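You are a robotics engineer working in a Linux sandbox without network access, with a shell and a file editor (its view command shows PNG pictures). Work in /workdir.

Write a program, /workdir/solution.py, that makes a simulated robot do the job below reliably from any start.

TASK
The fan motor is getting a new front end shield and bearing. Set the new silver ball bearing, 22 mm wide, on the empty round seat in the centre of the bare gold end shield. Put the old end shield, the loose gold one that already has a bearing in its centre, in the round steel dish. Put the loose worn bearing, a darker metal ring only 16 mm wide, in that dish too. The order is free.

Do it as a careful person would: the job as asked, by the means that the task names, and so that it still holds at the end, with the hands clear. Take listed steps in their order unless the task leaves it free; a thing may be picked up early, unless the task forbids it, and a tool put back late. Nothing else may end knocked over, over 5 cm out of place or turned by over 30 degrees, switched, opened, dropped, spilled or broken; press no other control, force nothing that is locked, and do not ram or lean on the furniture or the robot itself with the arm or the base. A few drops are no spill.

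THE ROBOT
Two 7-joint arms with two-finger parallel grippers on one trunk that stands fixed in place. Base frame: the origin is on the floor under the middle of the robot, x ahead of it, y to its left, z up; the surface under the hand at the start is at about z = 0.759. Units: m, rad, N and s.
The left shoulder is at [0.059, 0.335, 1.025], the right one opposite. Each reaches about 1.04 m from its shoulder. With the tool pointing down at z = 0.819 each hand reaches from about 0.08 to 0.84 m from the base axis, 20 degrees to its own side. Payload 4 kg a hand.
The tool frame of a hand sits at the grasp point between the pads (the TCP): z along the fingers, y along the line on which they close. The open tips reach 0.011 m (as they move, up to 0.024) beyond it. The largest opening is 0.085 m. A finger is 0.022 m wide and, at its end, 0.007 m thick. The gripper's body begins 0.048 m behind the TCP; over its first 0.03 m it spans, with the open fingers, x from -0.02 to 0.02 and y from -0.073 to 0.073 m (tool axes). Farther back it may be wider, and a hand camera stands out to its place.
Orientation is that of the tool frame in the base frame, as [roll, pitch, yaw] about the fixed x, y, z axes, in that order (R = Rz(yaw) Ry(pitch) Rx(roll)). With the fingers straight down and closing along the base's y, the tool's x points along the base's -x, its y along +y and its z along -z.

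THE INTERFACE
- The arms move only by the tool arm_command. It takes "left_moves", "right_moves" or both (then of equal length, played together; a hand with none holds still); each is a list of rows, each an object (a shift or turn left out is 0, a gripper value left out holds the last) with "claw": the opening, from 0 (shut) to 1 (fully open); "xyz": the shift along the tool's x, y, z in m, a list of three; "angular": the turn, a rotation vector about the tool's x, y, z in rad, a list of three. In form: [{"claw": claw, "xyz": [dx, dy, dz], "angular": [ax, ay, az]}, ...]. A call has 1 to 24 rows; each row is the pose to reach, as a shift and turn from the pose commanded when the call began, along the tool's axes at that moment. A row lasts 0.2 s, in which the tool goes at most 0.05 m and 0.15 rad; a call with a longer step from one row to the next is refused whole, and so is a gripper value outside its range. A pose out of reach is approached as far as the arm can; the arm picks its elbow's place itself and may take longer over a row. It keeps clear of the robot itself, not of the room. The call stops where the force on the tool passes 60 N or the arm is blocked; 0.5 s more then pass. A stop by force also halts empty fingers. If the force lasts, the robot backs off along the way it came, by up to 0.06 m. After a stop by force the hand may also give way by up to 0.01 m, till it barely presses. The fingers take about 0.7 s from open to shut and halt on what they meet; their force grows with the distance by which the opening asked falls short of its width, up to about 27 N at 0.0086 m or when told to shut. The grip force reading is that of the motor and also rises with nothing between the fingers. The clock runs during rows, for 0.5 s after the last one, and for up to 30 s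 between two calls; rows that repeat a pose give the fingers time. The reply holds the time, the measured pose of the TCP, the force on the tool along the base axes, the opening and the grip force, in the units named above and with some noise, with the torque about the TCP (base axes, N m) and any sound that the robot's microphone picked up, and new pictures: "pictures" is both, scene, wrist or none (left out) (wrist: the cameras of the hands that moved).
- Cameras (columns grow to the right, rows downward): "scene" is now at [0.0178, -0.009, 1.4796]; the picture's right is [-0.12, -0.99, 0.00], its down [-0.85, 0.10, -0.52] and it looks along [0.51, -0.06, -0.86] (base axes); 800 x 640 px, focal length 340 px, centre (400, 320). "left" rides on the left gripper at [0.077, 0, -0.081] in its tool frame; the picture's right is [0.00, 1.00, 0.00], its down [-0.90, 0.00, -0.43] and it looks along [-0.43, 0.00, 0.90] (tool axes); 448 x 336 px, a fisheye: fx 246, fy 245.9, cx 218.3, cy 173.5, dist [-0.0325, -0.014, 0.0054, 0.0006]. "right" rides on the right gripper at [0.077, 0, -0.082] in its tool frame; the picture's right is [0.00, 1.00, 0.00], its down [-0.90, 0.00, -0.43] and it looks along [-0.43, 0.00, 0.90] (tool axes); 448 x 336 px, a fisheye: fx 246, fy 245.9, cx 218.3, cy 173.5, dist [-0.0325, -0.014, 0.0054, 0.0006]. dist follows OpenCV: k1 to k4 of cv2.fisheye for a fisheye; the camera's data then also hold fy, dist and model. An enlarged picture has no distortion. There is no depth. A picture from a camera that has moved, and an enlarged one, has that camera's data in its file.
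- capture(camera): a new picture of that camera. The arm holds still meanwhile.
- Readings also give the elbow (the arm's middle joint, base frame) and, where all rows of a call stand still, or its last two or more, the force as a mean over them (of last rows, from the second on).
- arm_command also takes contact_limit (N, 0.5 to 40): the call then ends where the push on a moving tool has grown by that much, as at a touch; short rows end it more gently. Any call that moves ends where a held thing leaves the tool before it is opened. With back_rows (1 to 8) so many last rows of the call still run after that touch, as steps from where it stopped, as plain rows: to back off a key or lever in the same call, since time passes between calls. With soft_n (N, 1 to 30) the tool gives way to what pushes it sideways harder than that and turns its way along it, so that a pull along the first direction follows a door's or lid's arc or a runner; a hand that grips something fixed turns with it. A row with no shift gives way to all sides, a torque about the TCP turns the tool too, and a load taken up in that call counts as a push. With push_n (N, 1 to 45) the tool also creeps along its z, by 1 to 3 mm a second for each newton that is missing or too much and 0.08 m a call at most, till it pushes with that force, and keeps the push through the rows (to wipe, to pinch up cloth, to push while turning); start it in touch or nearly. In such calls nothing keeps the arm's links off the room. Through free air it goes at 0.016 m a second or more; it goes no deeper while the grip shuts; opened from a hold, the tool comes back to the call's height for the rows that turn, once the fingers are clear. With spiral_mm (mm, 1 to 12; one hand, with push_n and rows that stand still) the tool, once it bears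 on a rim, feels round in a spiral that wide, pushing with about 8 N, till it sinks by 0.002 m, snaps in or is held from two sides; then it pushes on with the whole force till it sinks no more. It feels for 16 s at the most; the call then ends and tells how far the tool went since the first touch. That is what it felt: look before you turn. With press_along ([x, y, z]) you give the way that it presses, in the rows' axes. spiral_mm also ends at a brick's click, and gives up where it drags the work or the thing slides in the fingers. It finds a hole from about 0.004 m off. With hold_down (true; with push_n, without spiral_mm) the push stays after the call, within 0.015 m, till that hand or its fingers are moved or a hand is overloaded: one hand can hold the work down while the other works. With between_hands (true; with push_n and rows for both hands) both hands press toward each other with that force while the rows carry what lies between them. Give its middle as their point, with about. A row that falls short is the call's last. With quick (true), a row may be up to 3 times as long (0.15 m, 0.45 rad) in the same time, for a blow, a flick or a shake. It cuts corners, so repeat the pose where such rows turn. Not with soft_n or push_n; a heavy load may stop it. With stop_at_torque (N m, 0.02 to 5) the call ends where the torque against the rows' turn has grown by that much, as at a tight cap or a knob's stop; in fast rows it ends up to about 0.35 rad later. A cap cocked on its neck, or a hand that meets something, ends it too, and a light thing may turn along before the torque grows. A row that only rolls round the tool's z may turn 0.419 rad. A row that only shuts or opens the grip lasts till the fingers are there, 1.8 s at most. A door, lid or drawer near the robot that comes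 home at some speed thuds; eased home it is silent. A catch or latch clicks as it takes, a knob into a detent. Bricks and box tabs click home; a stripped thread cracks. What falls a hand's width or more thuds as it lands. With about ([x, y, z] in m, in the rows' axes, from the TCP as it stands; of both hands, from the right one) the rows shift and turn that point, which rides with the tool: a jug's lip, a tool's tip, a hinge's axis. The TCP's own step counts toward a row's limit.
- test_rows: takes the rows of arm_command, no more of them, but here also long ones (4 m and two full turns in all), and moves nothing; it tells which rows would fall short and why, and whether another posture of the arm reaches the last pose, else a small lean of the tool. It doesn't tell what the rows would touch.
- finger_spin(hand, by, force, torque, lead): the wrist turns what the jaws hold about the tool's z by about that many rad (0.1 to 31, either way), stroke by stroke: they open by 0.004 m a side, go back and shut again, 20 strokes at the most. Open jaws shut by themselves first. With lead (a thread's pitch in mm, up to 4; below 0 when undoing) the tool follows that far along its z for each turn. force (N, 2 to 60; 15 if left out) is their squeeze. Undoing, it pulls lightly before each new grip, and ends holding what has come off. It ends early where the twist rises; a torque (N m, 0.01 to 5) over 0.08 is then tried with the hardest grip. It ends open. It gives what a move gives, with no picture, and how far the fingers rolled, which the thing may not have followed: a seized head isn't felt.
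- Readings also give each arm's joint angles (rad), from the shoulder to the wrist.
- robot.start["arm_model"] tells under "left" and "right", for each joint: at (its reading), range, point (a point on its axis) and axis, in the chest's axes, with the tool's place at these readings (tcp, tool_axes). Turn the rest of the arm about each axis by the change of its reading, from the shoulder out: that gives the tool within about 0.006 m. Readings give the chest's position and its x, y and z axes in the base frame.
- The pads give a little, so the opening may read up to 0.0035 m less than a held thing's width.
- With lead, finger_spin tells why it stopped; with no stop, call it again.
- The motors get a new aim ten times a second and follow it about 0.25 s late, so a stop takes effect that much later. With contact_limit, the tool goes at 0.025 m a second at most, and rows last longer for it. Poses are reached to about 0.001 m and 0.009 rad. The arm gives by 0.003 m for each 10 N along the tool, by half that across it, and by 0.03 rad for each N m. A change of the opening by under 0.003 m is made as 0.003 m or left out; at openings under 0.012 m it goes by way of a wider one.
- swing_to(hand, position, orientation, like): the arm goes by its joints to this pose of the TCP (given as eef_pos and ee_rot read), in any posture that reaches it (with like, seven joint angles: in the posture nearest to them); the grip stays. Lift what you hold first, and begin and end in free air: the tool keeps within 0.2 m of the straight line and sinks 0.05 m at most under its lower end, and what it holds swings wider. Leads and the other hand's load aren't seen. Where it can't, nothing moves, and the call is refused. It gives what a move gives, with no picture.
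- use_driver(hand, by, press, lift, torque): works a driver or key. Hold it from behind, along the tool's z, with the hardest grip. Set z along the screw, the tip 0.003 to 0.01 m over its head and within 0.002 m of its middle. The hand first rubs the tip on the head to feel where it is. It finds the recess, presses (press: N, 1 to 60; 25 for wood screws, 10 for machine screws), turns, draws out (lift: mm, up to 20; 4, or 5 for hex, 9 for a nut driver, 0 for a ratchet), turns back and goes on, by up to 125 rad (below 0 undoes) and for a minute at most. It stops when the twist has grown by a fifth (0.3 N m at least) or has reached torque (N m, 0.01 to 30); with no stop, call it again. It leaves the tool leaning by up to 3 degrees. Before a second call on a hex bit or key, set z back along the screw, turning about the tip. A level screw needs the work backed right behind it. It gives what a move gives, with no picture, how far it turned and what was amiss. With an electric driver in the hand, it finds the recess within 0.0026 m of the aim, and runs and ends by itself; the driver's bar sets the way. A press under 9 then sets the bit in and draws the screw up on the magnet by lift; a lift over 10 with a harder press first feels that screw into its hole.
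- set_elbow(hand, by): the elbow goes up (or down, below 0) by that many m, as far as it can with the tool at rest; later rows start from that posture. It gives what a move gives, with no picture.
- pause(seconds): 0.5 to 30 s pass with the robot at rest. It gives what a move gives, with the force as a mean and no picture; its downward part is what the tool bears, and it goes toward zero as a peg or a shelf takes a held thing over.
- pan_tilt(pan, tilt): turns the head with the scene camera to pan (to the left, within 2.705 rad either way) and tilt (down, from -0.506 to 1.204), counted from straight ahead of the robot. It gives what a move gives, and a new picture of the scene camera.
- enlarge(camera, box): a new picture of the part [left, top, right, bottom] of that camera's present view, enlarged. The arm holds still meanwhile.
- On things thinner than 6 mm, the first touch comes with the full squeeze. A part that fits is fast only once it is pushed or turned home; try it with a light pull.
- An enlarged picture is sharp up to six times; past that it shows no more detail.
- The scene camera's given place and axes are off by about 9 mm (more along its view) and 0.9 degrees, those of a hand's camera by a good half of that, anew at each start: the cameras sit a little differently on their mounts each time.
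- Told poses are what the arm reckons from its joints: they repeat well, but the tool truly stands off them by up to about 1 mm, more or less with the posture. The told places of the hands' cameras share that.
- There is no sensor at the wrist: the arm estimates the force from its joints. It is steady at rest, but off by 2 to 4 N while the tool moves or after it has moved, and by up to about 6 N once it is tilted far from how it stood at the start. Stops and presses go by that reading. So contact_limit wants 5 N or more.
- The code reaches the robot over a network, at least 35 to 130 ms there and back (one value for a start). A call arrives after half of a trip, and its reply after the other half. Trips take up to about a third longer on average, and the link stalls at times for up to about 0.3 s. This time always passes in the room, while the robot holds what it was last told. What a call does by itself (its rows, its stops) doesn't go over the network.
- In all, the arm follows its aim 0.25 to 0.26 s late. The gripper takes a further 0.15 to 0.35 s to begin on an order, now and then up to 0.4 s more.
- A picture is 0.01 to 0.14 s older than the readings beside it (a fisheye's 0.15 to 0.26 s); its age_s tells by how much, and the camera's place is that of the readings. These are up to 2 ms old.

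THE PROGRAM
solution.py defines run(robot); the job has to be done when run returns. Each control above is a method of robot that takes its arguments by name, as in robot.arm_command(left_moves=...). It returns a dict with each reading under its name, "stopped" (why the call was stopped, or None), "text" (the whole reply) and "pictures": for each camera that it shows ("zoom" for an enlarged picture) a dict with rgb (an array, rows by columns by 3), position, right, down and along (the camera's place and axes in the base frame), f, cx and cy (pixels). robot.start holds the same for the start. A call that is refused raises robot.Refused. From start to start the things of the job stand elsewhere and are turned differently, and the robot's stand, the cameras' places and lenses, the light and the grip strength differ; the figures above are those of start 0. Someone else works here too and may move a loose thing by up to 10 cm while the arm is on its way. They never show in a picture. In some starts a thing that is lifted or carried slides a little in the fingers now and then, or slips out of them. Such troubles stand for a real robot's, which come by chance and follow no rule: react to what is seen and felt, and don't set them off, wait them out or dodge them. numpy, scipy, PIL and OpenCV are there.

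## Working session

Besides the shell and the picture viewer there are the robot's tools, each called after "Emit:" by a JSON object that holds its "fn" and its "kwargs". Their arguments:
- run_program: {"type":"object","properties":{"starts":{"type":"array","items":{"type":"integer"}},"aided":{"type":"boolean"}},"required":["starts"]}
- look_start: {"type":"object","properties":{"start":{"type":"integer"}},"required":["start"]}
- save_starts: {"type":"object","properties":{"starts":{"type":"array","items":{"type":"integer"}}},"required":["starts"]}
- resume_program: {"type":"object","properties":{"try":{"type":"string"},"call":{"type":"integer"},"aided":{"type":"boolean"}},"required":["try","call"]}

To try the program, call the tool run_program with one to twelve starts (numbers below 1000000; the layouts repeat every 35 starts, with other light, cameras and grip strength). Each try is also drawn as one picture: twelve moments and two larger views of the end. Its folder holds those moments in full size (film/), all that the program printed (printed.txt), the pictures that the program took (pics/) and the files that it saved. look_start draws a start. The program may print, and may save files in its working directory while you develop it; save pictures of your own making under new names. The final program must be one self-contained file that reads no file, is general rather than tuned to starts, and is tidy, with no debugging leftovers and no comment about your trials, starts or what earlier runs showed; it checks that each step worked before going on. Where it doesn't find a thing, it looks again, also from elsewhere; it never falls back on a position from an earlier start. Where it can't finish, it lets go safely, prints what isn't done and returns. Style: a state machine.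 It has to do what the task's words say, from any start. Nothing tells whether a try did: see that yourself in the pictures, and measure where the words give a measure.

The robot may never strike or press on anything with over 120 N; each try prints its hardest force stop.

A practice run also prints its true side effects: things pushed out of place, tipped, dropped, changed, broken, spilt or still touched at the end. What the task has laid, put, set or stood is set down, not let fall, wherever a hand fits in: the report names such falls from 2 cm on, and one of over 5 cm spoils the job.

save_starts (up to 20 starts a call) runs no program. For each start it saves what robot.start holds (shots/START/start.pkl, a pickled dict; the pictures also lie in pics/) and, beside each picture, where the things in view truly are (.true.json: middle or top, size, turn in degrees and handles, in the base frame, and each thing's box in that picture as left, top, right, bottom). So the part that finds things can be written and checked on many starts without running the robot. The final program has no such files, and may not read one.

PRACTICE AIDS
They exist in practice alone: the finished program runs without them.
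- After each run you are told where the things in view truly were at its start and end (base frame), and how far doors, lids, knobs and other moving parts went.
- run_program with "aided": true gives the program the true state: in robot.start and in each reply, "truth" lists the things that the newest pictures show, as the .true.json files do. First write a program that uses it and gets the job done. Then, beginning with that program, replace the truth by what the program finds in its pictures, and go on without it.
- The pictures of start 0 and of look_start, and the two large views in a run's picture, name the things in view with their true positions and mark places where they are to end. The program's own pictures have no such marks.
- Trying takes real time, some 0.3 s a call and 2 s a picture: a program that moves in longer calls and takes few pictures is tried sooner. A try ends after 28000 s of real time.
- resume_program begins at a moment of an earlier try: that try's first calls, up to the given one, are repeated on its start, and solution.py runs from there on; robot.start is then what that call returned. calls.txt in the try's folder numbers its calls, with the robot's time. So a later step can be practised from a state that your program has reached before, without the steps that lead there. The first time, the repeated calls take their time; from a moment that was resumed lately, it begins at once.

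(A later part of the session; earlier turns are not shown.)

View /workdir/pics/m.png

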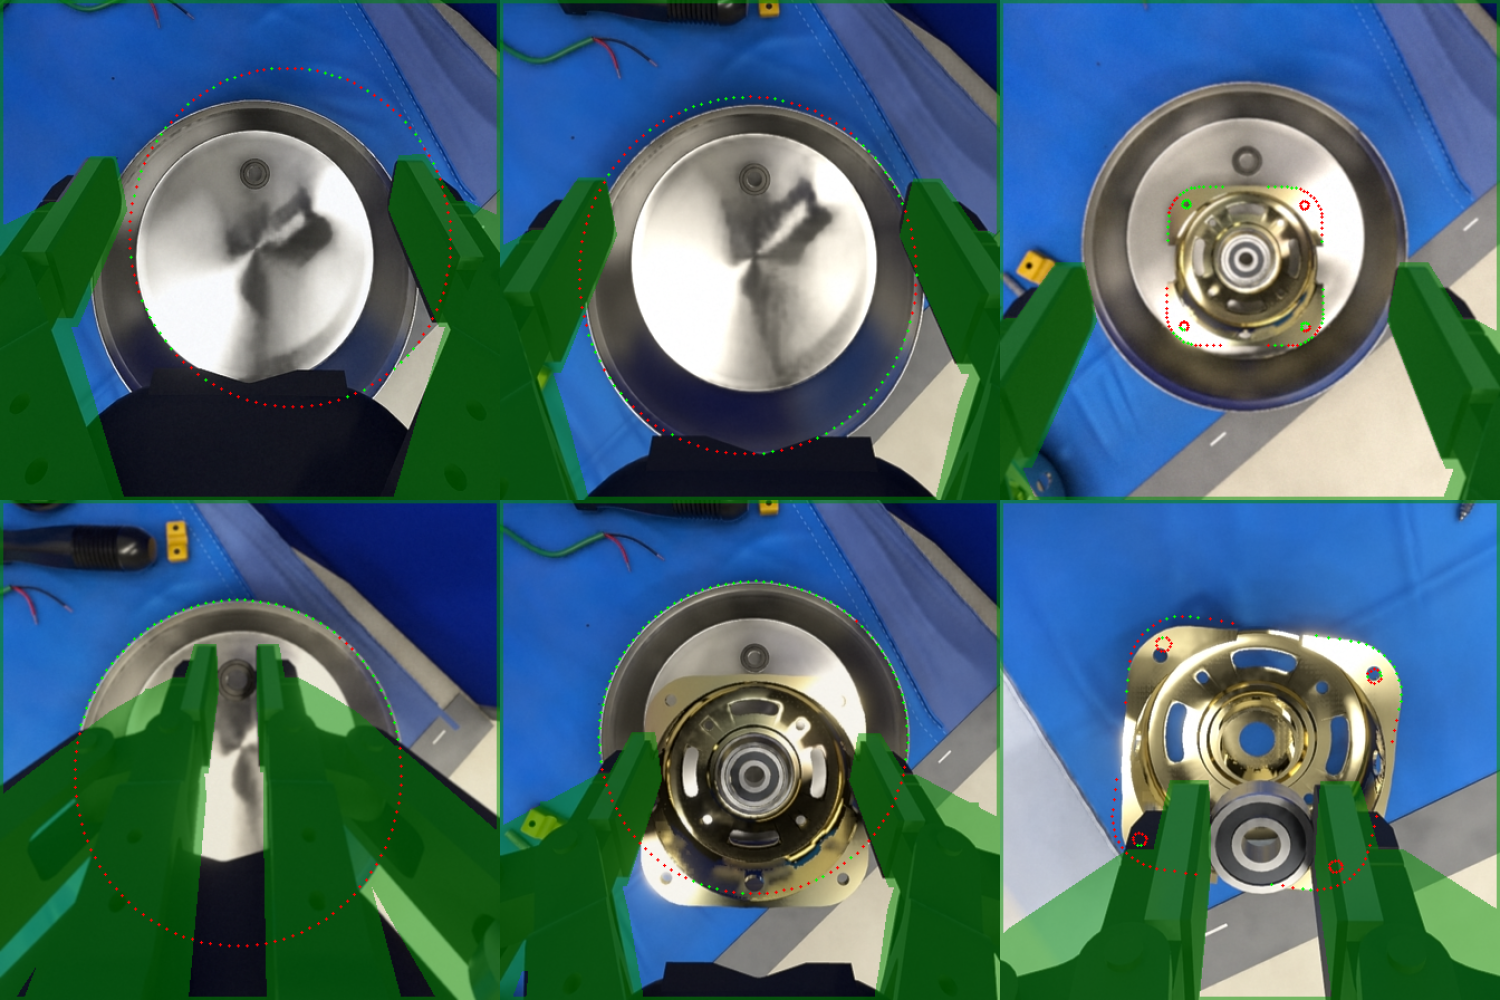

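```bash
cd /workdir; ls dev runs | head -80; cat dev/p1_head.py; cat dev/p2_vision.py; cat dev/p3_hand.py
```

```text
dev:
e1.py
e2.py
g1.py
g2.py
geo.py
lib0.py
mont.py
mounts.pkl
p1_head.py
p2_vision.py
p3_hand.py
quiet.py
t1.py
t2.py
t3.py
v0.py

runs:
002_start1
004_start0
005_start0
006_start0
007_start33
008_start15
008_start16
008_start17
008_start2
008_start20
008_start27
008_start31
008_start7
"""Fit a fan motor's new bearing and put the old parts in the dish.

The head camera finds the parts, the left hand's camera measures them by their
edges, and the left hand moves them one by one.  A state machine runs the job;
each step is checked by sight or by touch before the next one begins.
"""
from dataclasses import dataclass, field, replace

import cv2
import numpy as np
from scipy.optimize import least_squares
from scipy.spatial.transform import Rotation

BENCH = 0.760                    # height of the cloth that the parts lie on
SEAT_HEIGHT = 0.0072             # of the seat, over the foot of an end shield
DISH_FLOOR = 0.014               # of the dish's floor, over its foot
UP = np.array([0.0, 0.0, 1.0])


# ------------------------------------------------------------------ geometry

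def turn(vector):
    return Rotation.from_rotvec(vector).as_matrix()


def heading(angle):
    return np.array([np.cos(angle), np.sin(angle), 0.0])


def bearing_of(vector):
    return np.arctan2(vector[1], vector[0])


def wrap(angle):
    return (angle + np.pi) % (2 * np.pi) - np.pi


def apart(a, b):
    """Horizontal distance between two points."""
    return float(np.hypot(a[0] - b[0], a[1] - b[1]))


@dataclass
class Pose:
    """A frame: the tool's, or a part's with the origin in the middle of its foot."""
    position: np.ndarray
    axes: np.ndarray = field(default_factory=lambda: np.eye(3))
    quality: float = 0.0         # of a part that was seen: the share of its edges found

    def __matmul__(self, other):
        return Pose(self.carry(other.position), self.axes @ other.axes)

    def inverse(self):
        return Pose(-self.axes.T @ self.position, self.axes.T)

    def carry(self, points):
        return points @ self.axes.T + self.position

    def shifted(self, shift):
        return replace(self, position=self.position + shift)

    @property
    def slant(self):
        return float(np.arccos(np.clip(abs(self.axes[2, 2]), 0.0, 1.0)))


# ----------------------------------------------------------------- the parts

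def arc(radius, count, centre=(0.0, 0.0), span=2 * np.pi):
    """Edge points as rows of x, y and the direction of the edge."""
    a = (np.arange(count) + 0.5) * span / count
    return np.column_stack([centre[0] + radius * np.cos(a), centre[1] + radius * np.sin(a),
                            -np.sin(a), np.cos(a)])


def rings(*radii, count=40):
    return np.vstack([arc(radius, count) for radius in radii])


def flange_edges():
    """The rounded square rim of an end shield, and its four screw holes."""
    half, corner, hole = 0.0362, 0.015, 0.0279
    side = [[half, s, 0.0, 1.0] for s in (-0.020, -0.017, -0.014, -0.011, 0.011, 0.014, 0.017, 0.020)]
    quarter = np.vstack([side, arc(corner, 12, (half - corner,) * 2, np.pi / 2),
                         arc(0.00185, 12, (hole, hole))])
    turns = [turn(UP * k * np.pi / 2)[:2, :2].T for k in range(4)]
    return np.vstack([np.hstack([quarter[:, :2] @ t, quarter[:, 2:] @ t]) for t in turns])


@dataclass(frozen=True, eq=False)
class Shape:
    edges: np.ndarray            # of its top face
    height: float
    radius: float
    grain: float                 # the size of the detail by which it is searched for
    square: bool = False

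    def outline(self, pose):
        """Edge points and their directions in the base frame."""
        flat = np.zeros((len(self.edges), 1))
        return (pose.carry(np.hstack([self.edges[:, :2], flat + self.height])),
                np.hstack([self.edges[:, 2:], flat]) @ pose.axes.T)

    def top(self, pose):
        return pose.carry(UP * self.height)


NEW, WORN, OLD, BARE, DISH = "new bearing", "worn bearing", "old end shield", "bare end shield", "dish"
SHIELD = Shape(flange_edges(), 0.024, 0.046, 0.0008, square=True)
SHAPES = {
    NEW: Shape(rings(0.00392, 0.0058, 0.00911, 0.01065), 0.007, 0.011, 0.0004),
    WORN: Shape(rings(0.00395, 0.00795), 0.006, 0.008, 0.0004),
    OLD: SHIELD,
    BARE: SHIELD,
    DISH: Shape(rings(0.0743, count=120), 0.042, 0.076, 0.0015),
}


# -------------------------------------------------------------------- vision

def pixels(camera, local):
    """Where points in a camera's own axes show in its picture."""
    x, y, z = np.moveaxis(local, -1, 0)
    scale = 1.0 / np.maximum(z, 1e-3)
    if camera.get("model") == "fisheye":
        radius = np.hypot(x, y) + 1e-9
        angle = np.arctan2(radius, z)
        scale = angle * np.polyval([*camera["dist"][::-1], 1.0], angle ** 2) / radius
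    return np.stack([camera["cx"] + camera["f"] * x * scale,
                     camera["cy"] + camera.get("fy", camera["f"]) * y * scale], -1)


def camera_pose(picture):
    axes = np.column_stack([picture["right"], picture["down"], picture["along"]])
    return Pose(np.array(picture["position"], float), Rotation.from_matrix(axes).as_matrix())


def sample(image, uv):
    uv = uv.astype(np.float32)
    return cv2.remap(image, uv[..., 0], uv[..., 1], cv2.INTER_LINEAR)


class View:
    """A picture, with the means to find parts in it by their edges."""

    def __init__(self, picture, correction=None, blockers=()):
        self.picture = picture
        self.camera = camera_pose(picture) @ (correction or Pose(np.zeros(3)))
        self.image = cv2.GaussianBlur(picture["rgb"].astype(np.float32), (0, 0), 0.9)
        self.gx = cv2.Sobel(self.image, -1, 1, 0) / 8
        self.gy = cv2.Sobel(self.image, -1, 0, 1) / 8
        self.noise = max(0.5, float(np.percentile(np.hypot(self.gx, self.gy).sum(2) / 1.7, 30)))
        self.clear = np.zeros(self.image.shape[:2], np.float32)
        self.clear[3:-3, 3:-3] = 1.0
        for corners in blockers:
            hull = cv2.convexHull(np.clip(self.project(corners), -2e4, 2e4).astype(np.int32))
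            cv2.fillConvexPoly(self.clear, hull, 0.0)

    def project(self, points):
        return pixels(self.picture, (points - self.camera.position) @ self.camera.axes)

    def scale(self, point):
        """Pixels to the metre at a point."""
        return self.picture["f"] / max(0.02, (point - self.camera.position) @ self.camera.axes[:, 2])

    def onto(self, points, height):
        """Follow the lines of sight through points to a level plane."""
        rays = points - self.camera.position
        return self.camera.position + rays * ((height - self.camera.position[2]) / rays[..., 2:])

    def colour(self, points):
        return np.median(sample(self.image, self.project(points)[None])[0], axis=0)

    def propose(self, shape, centre, span, attitudes, count):
        """The poses near a place at which the picture's edges run most like the shape's."""
        level = centre[2] + shape.height
        step, rim = shape.grain, int(1.2 * shape.radius / shape.grain)
        ticks = np.arange(-int(span / step) - rim, int(span / step) + rim + 1) * step
        grid = np.stack(np.broadcast_arrays(centre[0] + ticks, centre[1] + ticks[:, None], level), -1)
        uv = self.project(grid)
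        plan = sample(cv2.GaussianBlur(self.image, (0, 0), 0.4 * step * self.scale(centre)), uv)
        plan = cv2.GaussianBlur(plan, (0, 0), 0.7)
        gx, gy = cv2.Sobel(plan, -1, 1, 0) / 8, cv2.Sobel(plan, -1, 0, 1) / 8
        weight = cv2.erode(sample(self.clear, uv), np.ones((5, 5))) / (
            (gx * gx + gy * gy).sum(2) + (3 * self.noise) ** 2)
        even, odd = (gx * gx - gy * gy).sum(2) * weight, (2 * gx * gy).sum(2) * weight
        middle = np.array([centre[0], centre[1], level])
        scores = []
        for axes in attitudes:
            points, directions = shape.outline(Pose(middle - axes @ UP * shape.height, axes))
            flat = self.onto(points, level)
            along = (self.onto(points + 1e-4 * directions, level) - flat) @ [1, 1j, 0]
            cells = np.clip(np.round((flat - middle)[:, :2] / step).astype(int) + rim, 0, 2 * rim)
            kernel = np.zeros((2 * rim + 1,) * 2, complex)
            np.add.at(kernel, (cells[:, 1], cells[:, 0]), -(along / abs(along)) ** 2 / len(cells))
            score = cv2.filter2D(even, -1, kernel.real) + cv2.filter2D(odd, -1, kernel.imag)
            scores.append(score[rim:-rim, rim:-rim])
        best, which = np.max(scores, 0), np.argmax(scores, 0)
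        poses = []
        for _ in range(count):
            row, column = np.unravel_index(best.argmax(), best.shape)
            if best[row, column] < 0.12:
                break
            axes = attitudes[which[row, column]]
            poses.append(Pose(grid[row + rim, column + rim] - axes @ UP * shape.height, axes))
            cv2.circle(best, (int(column), int(row)), rim // 2, -1.0, -1)
        return poses

    def edges_near(self, shape, pose, window):
        """For each edge point: its pixel, its normal, and how far along that an edge lies."""
        points, directions = shape.outline(pose)
        uv = self.project(points)
        normal = (self.project(points + 1e-4 * directions) - uv)[:, ::-1] * [1, -1]
        normal /= np.linalg.norm(normal, axis=1, keepdims=True) + 1e-12
        offsets = np.arange(-int(2 * window) - 1, int(2 * window) + 2) / 2
        track = uv[:, None] + offsets[:, None] * normal[:, None]
        gx, gy = sample(self.gx, track), sample(self.gy, track)
        nx, ny = normal[:, 0, None, None], normal[:, 1, None, None]
        across = np.linalg.norm(gx * nx + gy * ny, axis=2)
        askew = np.linalg.norm(gx * ny - gy * nx, axis=2)
        left, here, right = across[:, :-2], across[:, 1:-1], across[:, 2:]
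        edge = (here >= left) & (here >= right) & (here > 2 * self.noise) & (here > 2 * askew[:, 1:-1])
        pick = np.arange(len(uv)), (edge * here * (1 - 0.5 * (offsets[1:-1] / window) ** 2)).argmax(1)
        bend = np.minimum(left[pick] - 2 * here[pick] + right[pick], -1e-6)
        offset = offsets[1:-1][pick[1]] + np.clip(0.25 * (left[pick] - right[pick]) / bend, -0.5, 0.5)
        visible = sample(self.clear, uv[None])[0] > 0.9
        return uv, normal, offset, edge[pick] & visible, visible

    def fit(self, shape, pose, slack):
        """Draw a pose onto the edges; slack is the leeway of its height and of its slant."""
        start, scale = pose, self.scale(pose.position)
        tolerance = max(0.9, 0.5 * shape.grain * scale)
        stiffness = 1.0 / np.array([0.1, 0.1, slack[0], slack[1], slack[1], 1.0 if shape.square else 1e-3])
        change = np.zeros(6)

        def posed(values):
            axes = turn(values[3:]) @ start.axes
            return Pose(shape.top(start) + values[:3] - axes @ UP * shape.height, axes)

        for width in (5, 4, 3, 2, 2, 1.5, 1, 1):
            uv, normal, offset, found, _ = self.edges_near(shape, posed(change), width * tolerance)
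            slopes = np.column_stack([
                ((self.project(shape.outline(posed(change + step))[0]) - uv) * normal).sum(1) / 1e-5
                for step in np.eye(6) * 1e-5])
            step = np.zeros(6)
            for _ in range(4):
                weight = found / (tolerance ** 2 + ((offset - slopes @ step) * 4 / width) ** 2)
                step = np.linalg.solve((slopes.T * weight) @ slopes + np.diag(stiffness ** 2),
                                       (slopes.T * weight) @ offset - stiffness ** 2 * change)
            change += step
        pose = posed(change)
        _, _, offset, found, visible = self.edges_near(shape, pose, 1.5 * tolerance)
        pose.quality = (found & (abs(offset) < tolerance)).sum() / max(visible.sum(), 0.5 * len(visible))
        return pose

    def find(self, shape, centre, span, rises=(0.0,), attitudes=(np.eye(3),), slack=(0.002, 0.005), count=2):
        """Poses of the shape near a place, the best first."""
        if shape.square:
            attitudes = [axes @ turn(UP * a) for axes in attitudes for a in np.arange(15) * np.pi / 30]
        poses = [self.fit(shape, guess, slack) for rise in rises
                 for guess in self.propose(shape, centre + UP * rise, span, attitudes, count)]
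        return sorted(poses, key=lambda pose: -pose.quality)


# ---------------------------------------------------------- the hand's shape

FULL_OPENING = 0.085
PAD_HALF = 0.0105                # half the width of a fingertip
WRIST_BACK = 0.31                # from the TCP back to the wrist


def tip_reach(opening):
    """How far beyond the TCP the fingertips are; they swing out on links as they shut."""
    return -0.0329 + np.sqrt(0.057 ** 2 - (opening / 2 - 0.006) ** 2)


def block(*sections):
    """Points on a bar with the given cross-sections (z, x from, x to, y from, y to)."""
    rows = np.vstack([np.linspace(a, b, 2 + int(abs(b[0] - a[0]) / 0.005))
                      for a, b in zip(sections, sections[1:])])
    shares = np.linspace(0, 1, 5)
    return np.array([[x0 + u * (x1 - x0), y0 + v * (y1 - y0), z] for z, x0, x1, y0, y1 in rows
                     for u in shares for v in shares[::2] if u in (0, 1) or v in (0, 1)])


def hand_parts(opening):
    """The convex parts of the gripper as points in the tool frame; the camera comes last."""
    tip, face = tip_reach(opening), opening / 2
    finger = [
        block((tip, -PAD_HALF, PAD_HALF, face, face + 0.0075), (tip - 0.038, -0.011, 0.011, face, face + 0.0075)),
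        block((tip - 0.016, -0.007, 0.007, face + 0.007, face + 0.013),
              (tip - 0.040, -0.0135, 0.0135, face + 0.002, face + 0.024),
              (tip - 0.055, -0.0135, 0.0135, face + 0.002, face + 0.031)),
        block((tip - 0.039, -0.02, 0.02, face + 0.001, face + 0.014), (-0.078, -0.02, 0.02, 0.007, 0.02)),
        block((tip - 0.05, -0.012, 0.012, face + 0.018, face + 0.031), (-0.085, -0.012, 0.012, 0.045, 0.068)),
    ]
    body = block((-0.072, -0.03, 0.03, -0.04, 0.04), (-0.14, -0.04, 0.04, -0.04, 0.04))
    camera = block((-0.066, 0.06, 0.095, -0.02, 0.02), (-0.11, 0.04, 0.105, -0.02, 0.02))
    return finger + [part * [1, -1, 1] for part in finger] + [body, camera]


def tool_axes(azimuth, tilt):
    """Fingers down, leaning forward by tilt along the azimuth, with the camera in front."""
    return Rotation.from_euler("xyz", [np.pi, -tilt, azimuth]).as_matrix()
```

```bash
cd /workdir; cat dev/lib0.py; cat dev/t3.py; cat dev/e1.py; cat dev/e2.py
```

```text
import numpy as np, pickle, cv2
from scipy.spatial.transform import Rotation as Rot

def tool_R(az,tilt):
    z=np.array([np.sin(tilt)*np.cos(az),np.sin(tilt)*np.sin(az),-np.cos(tilt)])
    x=np.array([np.cos(tilt)*np.cos(az),np.cos(tilt)*np.sin(az),np.sin(tilt)])
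    return np.column_stack([x,np.cross(z,x),z])
class A:
    def __init__(s,robot):
        s.r=robot; s.last=robot.start; s.n=0
        s.truth={}
        s.note(robot.start)
    def note(s,rep):
        if "left_eef_pos" in rep: s.last=rep
        for t in rep.get('truth') or []:
            s.truth[t['name']]=t
        return rep
    def pose(s,h='left'):
        return np.array(s.last[h+'_eef_pos']),Rot.from_euler('xyz',s.last[h+'_ee_rot']).as_matrix()
    def go(s,p,R=None,h='left',claw=None,step=0.04,**kw):
        p0,R0=s.pose(h)
        if R is None: R=R0
        d=R0.T@(np.array(p)-p0); w=Rot.from_matrix(R0.T@R).as_rotvec()
        n=int(min(24,max(1,np.ceil(max(np.linalg.norm(d)/step,np.linalg.norm(w)/0.13)))))
        rows=[{'xyz':list(map(float,d*k/n)),'angular':list(map(float,w*k/n))} for k in range(1,n+1)]
        if claw is not None:
            for r in rows: r['claw']=claw
        s.note(s.r.arm_command(**{h+'_moves':rows},**kw))
        p1,R1=s.pose(h)
        print(h,'go',np.round(p,4),'err',np.round((p1-p)*1000,1),np.round(Rot.from_matrix(R.T@R1).as_rotvec(),3),str(s.last['stopped'])[:60],'q',np.round(s.last[h+'_joint angles'],1),'el',np.round(s.last[h+'_elbow'],2),'w',s.last[h+'_width'])
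    def roll(s,a,h='left'):
        n=int(np.ceil(abs(a)/0.35))
        s.note(s.r.arm_command(**{h+'_moves':[{'angular':[0,0,a*k/n]} for k in range(1,n+1)]}))
    def claw(s,c,h='left'):
        s.note(s.r.arm_command(**{h+'_moves':[{'claw':c}]*3}))
        print('claw',c,s.last[h+'_width'],s.last[h+'_grip_force'])
    def save(s,name,rep,key):
        p=rep['pictures'][key]
        pickle.dump({'pic':p,'rep':{k:v for k,v in rep.items() if k!='pictures'},'truth':s.truth},open(name+'.pkl','wb'))
        return p
    def cap(s,name,cam='left'):
        return s.save(name,s.note(s.r.capture(camera=cam)),cam)
    def zoom(s,name,box,cam='left'):
        return s.save(name,s.note(s.r.enlarge(camera=cam,box=[int(b) for b in box])),'zoom')
def project(p,X):
    c=np.asarray(X,float)-p['position']
    x,y,z=c@p['right'],c@p['down'],c@p['along']
    if p.get('model')=='fisheye':
        r=np.hypot(x,y)+1e-12; th=np.arctan2(r,z); k=p['dist']
        td=th*(1+k[0]*th**2+k[1]*th**4+k[2]*th**6+k[3]*th**8)
        return np.stack([p['cx']+p['f']*td*x/r,p['cy']+p['fy']*td*y/r],-1)
    return np.stack([p['cx']+p['f']*x/z,p['cy']+p.get('fy',p['f'])*y/z],-1)
SH=np.array([0.059,0.335,1.025])
def ext(w): return 0.0241-0.057+np.sqrt(0.057**2-(w/2-0.006)**2)
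def need_tilt(p,az,lo,up=0.09):
    for t in np.radians(np.arange(lo,60,1.0)):
        z=tool_R(az,t)[:,2]
        if all(np.linalg.norm(np.array([p[0],p[1],h])-0.3095*z-SH)<0.712 for h in (0.785,0.785+up)): break
    return t
def bear(p): return np.arctan2(p[1]-SH[1],p[0]-SH[0])
def run(robot):
    a=A(robot); cnt=[0]
    def settle(): a.note(robot.pause(seconds=0.5))
    def shot(tag,X,half,cam='left'):
        p0,R=a.pose()
        camp=dict(robot.start['pictures']['left'])
        R0=Rot.from_euler('xyz',robot.start['left_ee_rot']).as_matrix(); M=R@R0.T
        camp['position']=p0+M@(camp['position']-np.array(robot.start['left_eef_pos']))
        for k in ('right','down','along'): camp[k]=M@camp[k]
        u,v=project(camp,X); w=max(38,246*half/np.linalg.norm(X-camp['position']))
        cnt[0]+=1
        box=[max(0,u-w),max(0,v-w),min(448,u+w),min(336,v+w)]
        return a.zoom('%02d_%s'%(cnt[0],tag),box)
    def where(n): return np.array(a.truth[n]['centre'])
    p=a.pose('right')[0]; a.go([0.32,p[1],1.08],h='right'); a.go([0.30,-0.42,1.05],h='right')
    a.go([0.33,a.pose()[0][1],1.05])
    R=tool_R(0.0,np.radians(15))
    a.note(robot.swing_to(hand='left',position=[0.40,0.42,1.02],orientation=list(Rot.from_matrix(R).as_euler('xyz')),like=[-0.2,0,0,1.9,0,0.9,0]))
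    print('swing',a.last['left_joint angles'],a.last['t'])
    rep=a.note(robot.pan_tilt(pan=0.0,tilt=0.82)); p=a.save('00_scene',rep,'scene')
    for k,y in enumerate((0.15,-0.15)):
        q=project(p,np.array([[x,y+dy,0.77] for x in (0.5,0.95) for dy in (-0.22,0.22)]))
        a.zoom('00_scene_z%d'%k,[*q.min(0),*q.max(0)],'scene')
    a.go([0.42,0.15,0.98],tool_R(-0.4,np.radians(20)))
    F=where('front end shield')
    a.go([F[0]-0.11,F[1]-0.03,0.99],tool_R(-0.4,np.radians(28))); settle(); a.cap('00_over')
    a.zoom('00_over_z0',[40,40,244,244]); a.zoom('00_over_z1',[204,40,408,244])
    # calibration views
    X=where('new ball bearing'); az=bear(X); t=need_tilt(X,az,12)
    for roll,dt,h in ((0,0,0.14),(0.6,0,0.05),(-0.6,0,0.05),(0,0.35,0.05)):
        R=tool_R(az,t+dt)@Rot.from_rotvec([0,0,roll]).as_matrix()
        a.go(X+[0,0,h+0.02],R); p1=a.pose(); settle(); p2=a.pose(); settle(); p3=a.pose()
        print('settle',np.round(p2[0]-p1[0],4),np.round(p3[0]-p2[0],4),np.round(Rot.from_matrix(p1[1].T@p2[1]).as_rotvec(),4),np.round(Rot.from_matrix(p2[1].T@p3[1]).as_rotvec(),4))
        shot('cal',X,0.025)
    for name,width,lo in (('new ball bearing',0.022,12),('worn bearing',0.016,35),('front end shield',0.071,30)):
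        tag=name.split()[0]
        for attempt in range(3):
            X=where(name); D=where('steel parts dish'); B=where('bare end shield')
            out=(D-SH)*[1,1,0]; out/=np.linalg.norm(out)
            goal={'new':B,'worn':D+0.038*out,'front':D-0.012*out}[tag]
            az=bear(X)
            if tag=='front':
                y=np.radians(a.truth[name]['yaw']); az=az+(y-az+np.pi/4)%(np.pi/2)-np.pi/4
            t=max(need_tilt(X,az,lo),need_tilt(goal,bear(goal),lo))
            R=tool_R(az,t); print('==',name,X,'az',np.degrees(az),'tilt',np.degrees(t))
            if tag=='front': grip=np.array([-0.0105,0,ext(width)]); gap=0.0085; ahead=0.0015; opening=1.0
            else: grip=np.array([-0.0105,0,ext(width)]); gap=0.001; ahead=0.003 if tag=='worn' else 0.007; opening=(width+0.014)/0.085
            fwd=np.array([np.cos(az),np.sin(az),0])
            tcp=lambda X:np.array([X[0],X[1],0.76+gap])-ahead*fwd-R@grip
            a.go(tcp(X)+[0,0,0.08],R,claw=opening); settle(); shot(tag+'_hover',X,0.07 if tag=='front' else 0.03)
            if np.linalg.norm(where(name)-X)>0.003: print('MOVED at hover',where(name)); a.cap('%02d_moved'%cnt[0]); continue
            a.go(tcp(X)+[0,0,0.03 if tag=='front' else 0.015],R); settle(); shot(tag+'_low',X,0.06 if tag=='front' else 0.025)
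            if np.linalg.norm(where(name)-X)>0.003: print('MOVED at low',where(name)); a.go(tcp(X)+[0,0,0.08],R); a.cap('%02d_moved'%cnt[0]); continue
            a.go(tcp(X),R,step=0.004,contact_limit=8); settle()
            shot(tag+'_down',X,0.06 if tag=='front' else 0.025)
            a.claw(0)
            p0,R0=a.pose(); held=R0.T@(np.array([X[0],X[1],0.76])-p0)
            a.go(p0+[0,0,0.06],R,step=0.02); settle(); shot(tag+'_held',a.pose()[0]+R@held+[0,0,0.005],0.06 if tag=='front' else 0.025)
            print('held',where(name),a.truth[name]['tilt'],a.last['left_width'],a.last['left_grip_force'],'expect',np.round(a.pose()[0]+R@held,4))
            R=tool_R(bear(goal),t); floor=0.767 if tag=='new' else 0.774
            tg=np.array([goal[0],goal[1],floor])-R@held
            a.go(tg+[0,0,0.055],R); settle(); shot(tag+'_above',goal if tag=='new' else D,0.065 if tag=='new' else 0.1)
            print('above',where(name),a.truth[name]['tilt'],a.last['left_width'],where('bare end shield'),where('steel parts dish'))
            if a.last['left_width']<width-0.006: print('LOST'); a.cap('%02d_lost'%cnt[0]); a.go(tg+[0,0,0.15],R,claw=1); settle(); a.cap('%02d_lost2'%cnt[0]); continue
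            if np.linalg.norm(where('bare end shield')-B)>0.003 or np.linalg.norm(where('steel parts dish')-D)>0.003:
                print('GOAL MOVED'); D=where('steel parts dish'); B=where('bare end shield'); goal={'new':B,'worn':D+0.038*out,'front':D-0.012*out}[tag]
                tg=np.array([goal[0],goal[1],floor])-R@held; a.go(tg+[0,0,0.055],R)
            a.go(tg+[0,0,0.012],R,step=0.02); settle(); shot(tag+'_near',goal,0.06)
            a.go(tg-[0,0,0.004],R,step=0.003,contact_limit=6)
            print('placed',np.round(a.pose()[0]-tg,4))
            a.claw(min(1,(width+0.010)/0.085))
            a.go(a.pose()[0]+[0,0,0.08],R,step=0.02); a.claw(1); settle(); shot(tag+'_done',goal if tag=='new' else D,0.065 if tag=='new' else 0.1)
            print('done',where(name),a.truth[name]['tilt'],goal)
            break
    a.go([0.42,0.2,1.0],tool_R(-0.3,0.3))
import pickle,glob,time,sys
exec(open('dev/p1_head.py').read()+open('dev/p2_vision.py').read())
MT=pickle.load(open('dev/mounts.pkl','rb'))
TN={NEW:'new ball bearing',WORN:'worn bearing',OLD:'front end shield',BARE:'bare end shield',DISH:'steel parts dish'}
def load(pat): return pickle.load(open(sorted(glob.glob(pat))[0],'rb'))
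def corr(r): return Pose(MT[r][:3],turn(MT[r][3:]))
def foot(t): return np.array([t['centre'][0],t['centre'][1],t['foot_top_z'][0]])
if __name__=='__main__':
  for tag,name in (('new_hover',NEW),('worn_hover',WORN),('worn_low',WORN),('front_hover',OLD),('new_done',BARE),('new_done',NEW),('worn_done',WORN),('worn_done',DISH),('front_done',OLD),('front_done',WORN)):
    print(tag,name); 
    for r in MT:
        fs=sorted(glob.glob(r+f'/*{tag}.pkl'))
        if not fs: continue
        d=pickle.load(open(fs[-1],'rb')); v=View(d['pic'],corr(r)); t=d['truth'][TN[name]]; c=foot(t); t0=time.time()
        ps=v.find(SHAPES[name],c+[0.005,0.005,0],0.03,slack=(0.005,0.1))
        if not ps: print('   none',r); continue
        p=ps[0]
        print('  ',r[-2:],np.round((p.position-c)*1000,1),'sl %.0f'%np.degrees(p.slant),'yaw %.1f'%((np.degrees(bearing_of(p.axes[:,0]))-t['yaw']+45)%90-45) if SHAPES[name].square else '',' '.join('%.2f'%q.quality for q in ps),end=';')
    print(' t %.2f'%(time.time()-t0))
exec(open('dev/e1.py').read().split("if __name__")[0]); exec(open('dev/p3_hand.py').read())
def mkview(d,r):
    rep=d['rep']
    return View(d['pic'],corr(r),blockers(d))
def blockers(d):
    cam=camera_pose(d['pic'])
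    tool=cam@MOUNT.inverse()
    return [tool.carry(p) for p in hand_parts(d.get('w',0.085))[:-2]]
s=pickle.load(open('shots/0/start.pkl','rb'))
MOUNT=Pose(np.array(s['left_eef_pos']),Rotation.from_euler('xyz',s['left_ee_rot']).as_matrix()).inverse()@camera_pose(s['pictures']['left'])
def draw(v,shape,p,im=None):
    if im is None:
        im=v.picture['rgb'].copy(); im[v.clear<0.5]=im[v.clear<0.5]//2+np.uint8([0,70,0])
    tol=max(0.9,0.5*shape.grain*v.scale(p.position))
    uv,n,o,f,vis=v.edges_near(shape,p,1.5*tol)
    for q,g in zip(uv,f&(abs(o)<tol)): cv2.circle(im,(int(round(q[0])),int(round(q[1]))),1,(0,255,0) if g else (255,0,0),-1)
    return im
def grid(ims,cols,size=400):
    ims=[cv2.resize(cv2.copyMakeBorder(i,0,max(i.shape[:2])-i.shape[0],0,max(i.shape[:2])-i.shape[1],0),(size,size),interpolation=cv2.INTER_AREA) for i in ims]
    while len(ims)%cols: ims.append(ims[0]*0)
    cv2.imwrite('pics/m.png',np.vstack([np.hstack(ims[i:i+cols]) for i in range(0,len(ims),cols)])[:,:,::-1])
if __name__=='__main__':
    ims=[]
    for r,tag,name,w in (('runs/007_start33','worn_done',DISH,.085),('runs/008_start2','worn_done',DISH,.085),('runs/008_start16','front_done',OLD,.085),('runs/008_start20','worn_above',DISH,.0157),('runs/008_start2','front_above',DISH,.0693),('runs/008_start2','new_above',BARE,.022)):
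        d=load(r+f'/*{tag}.pkl'); d['w']=w; v=mkview(d,r); c=foot(d['truth'][TN[name]])
        ps=v.find(SHAPES[name],c+[0.005,0.005,0],0.03); print(np.round((ps[0].position-c)*1000,1),[round(p.quality,2) for p in ps],v.noise)
        ims.append(draw(v,SHAPES[name],ps[0]))
    grid(ims,3,500)
```

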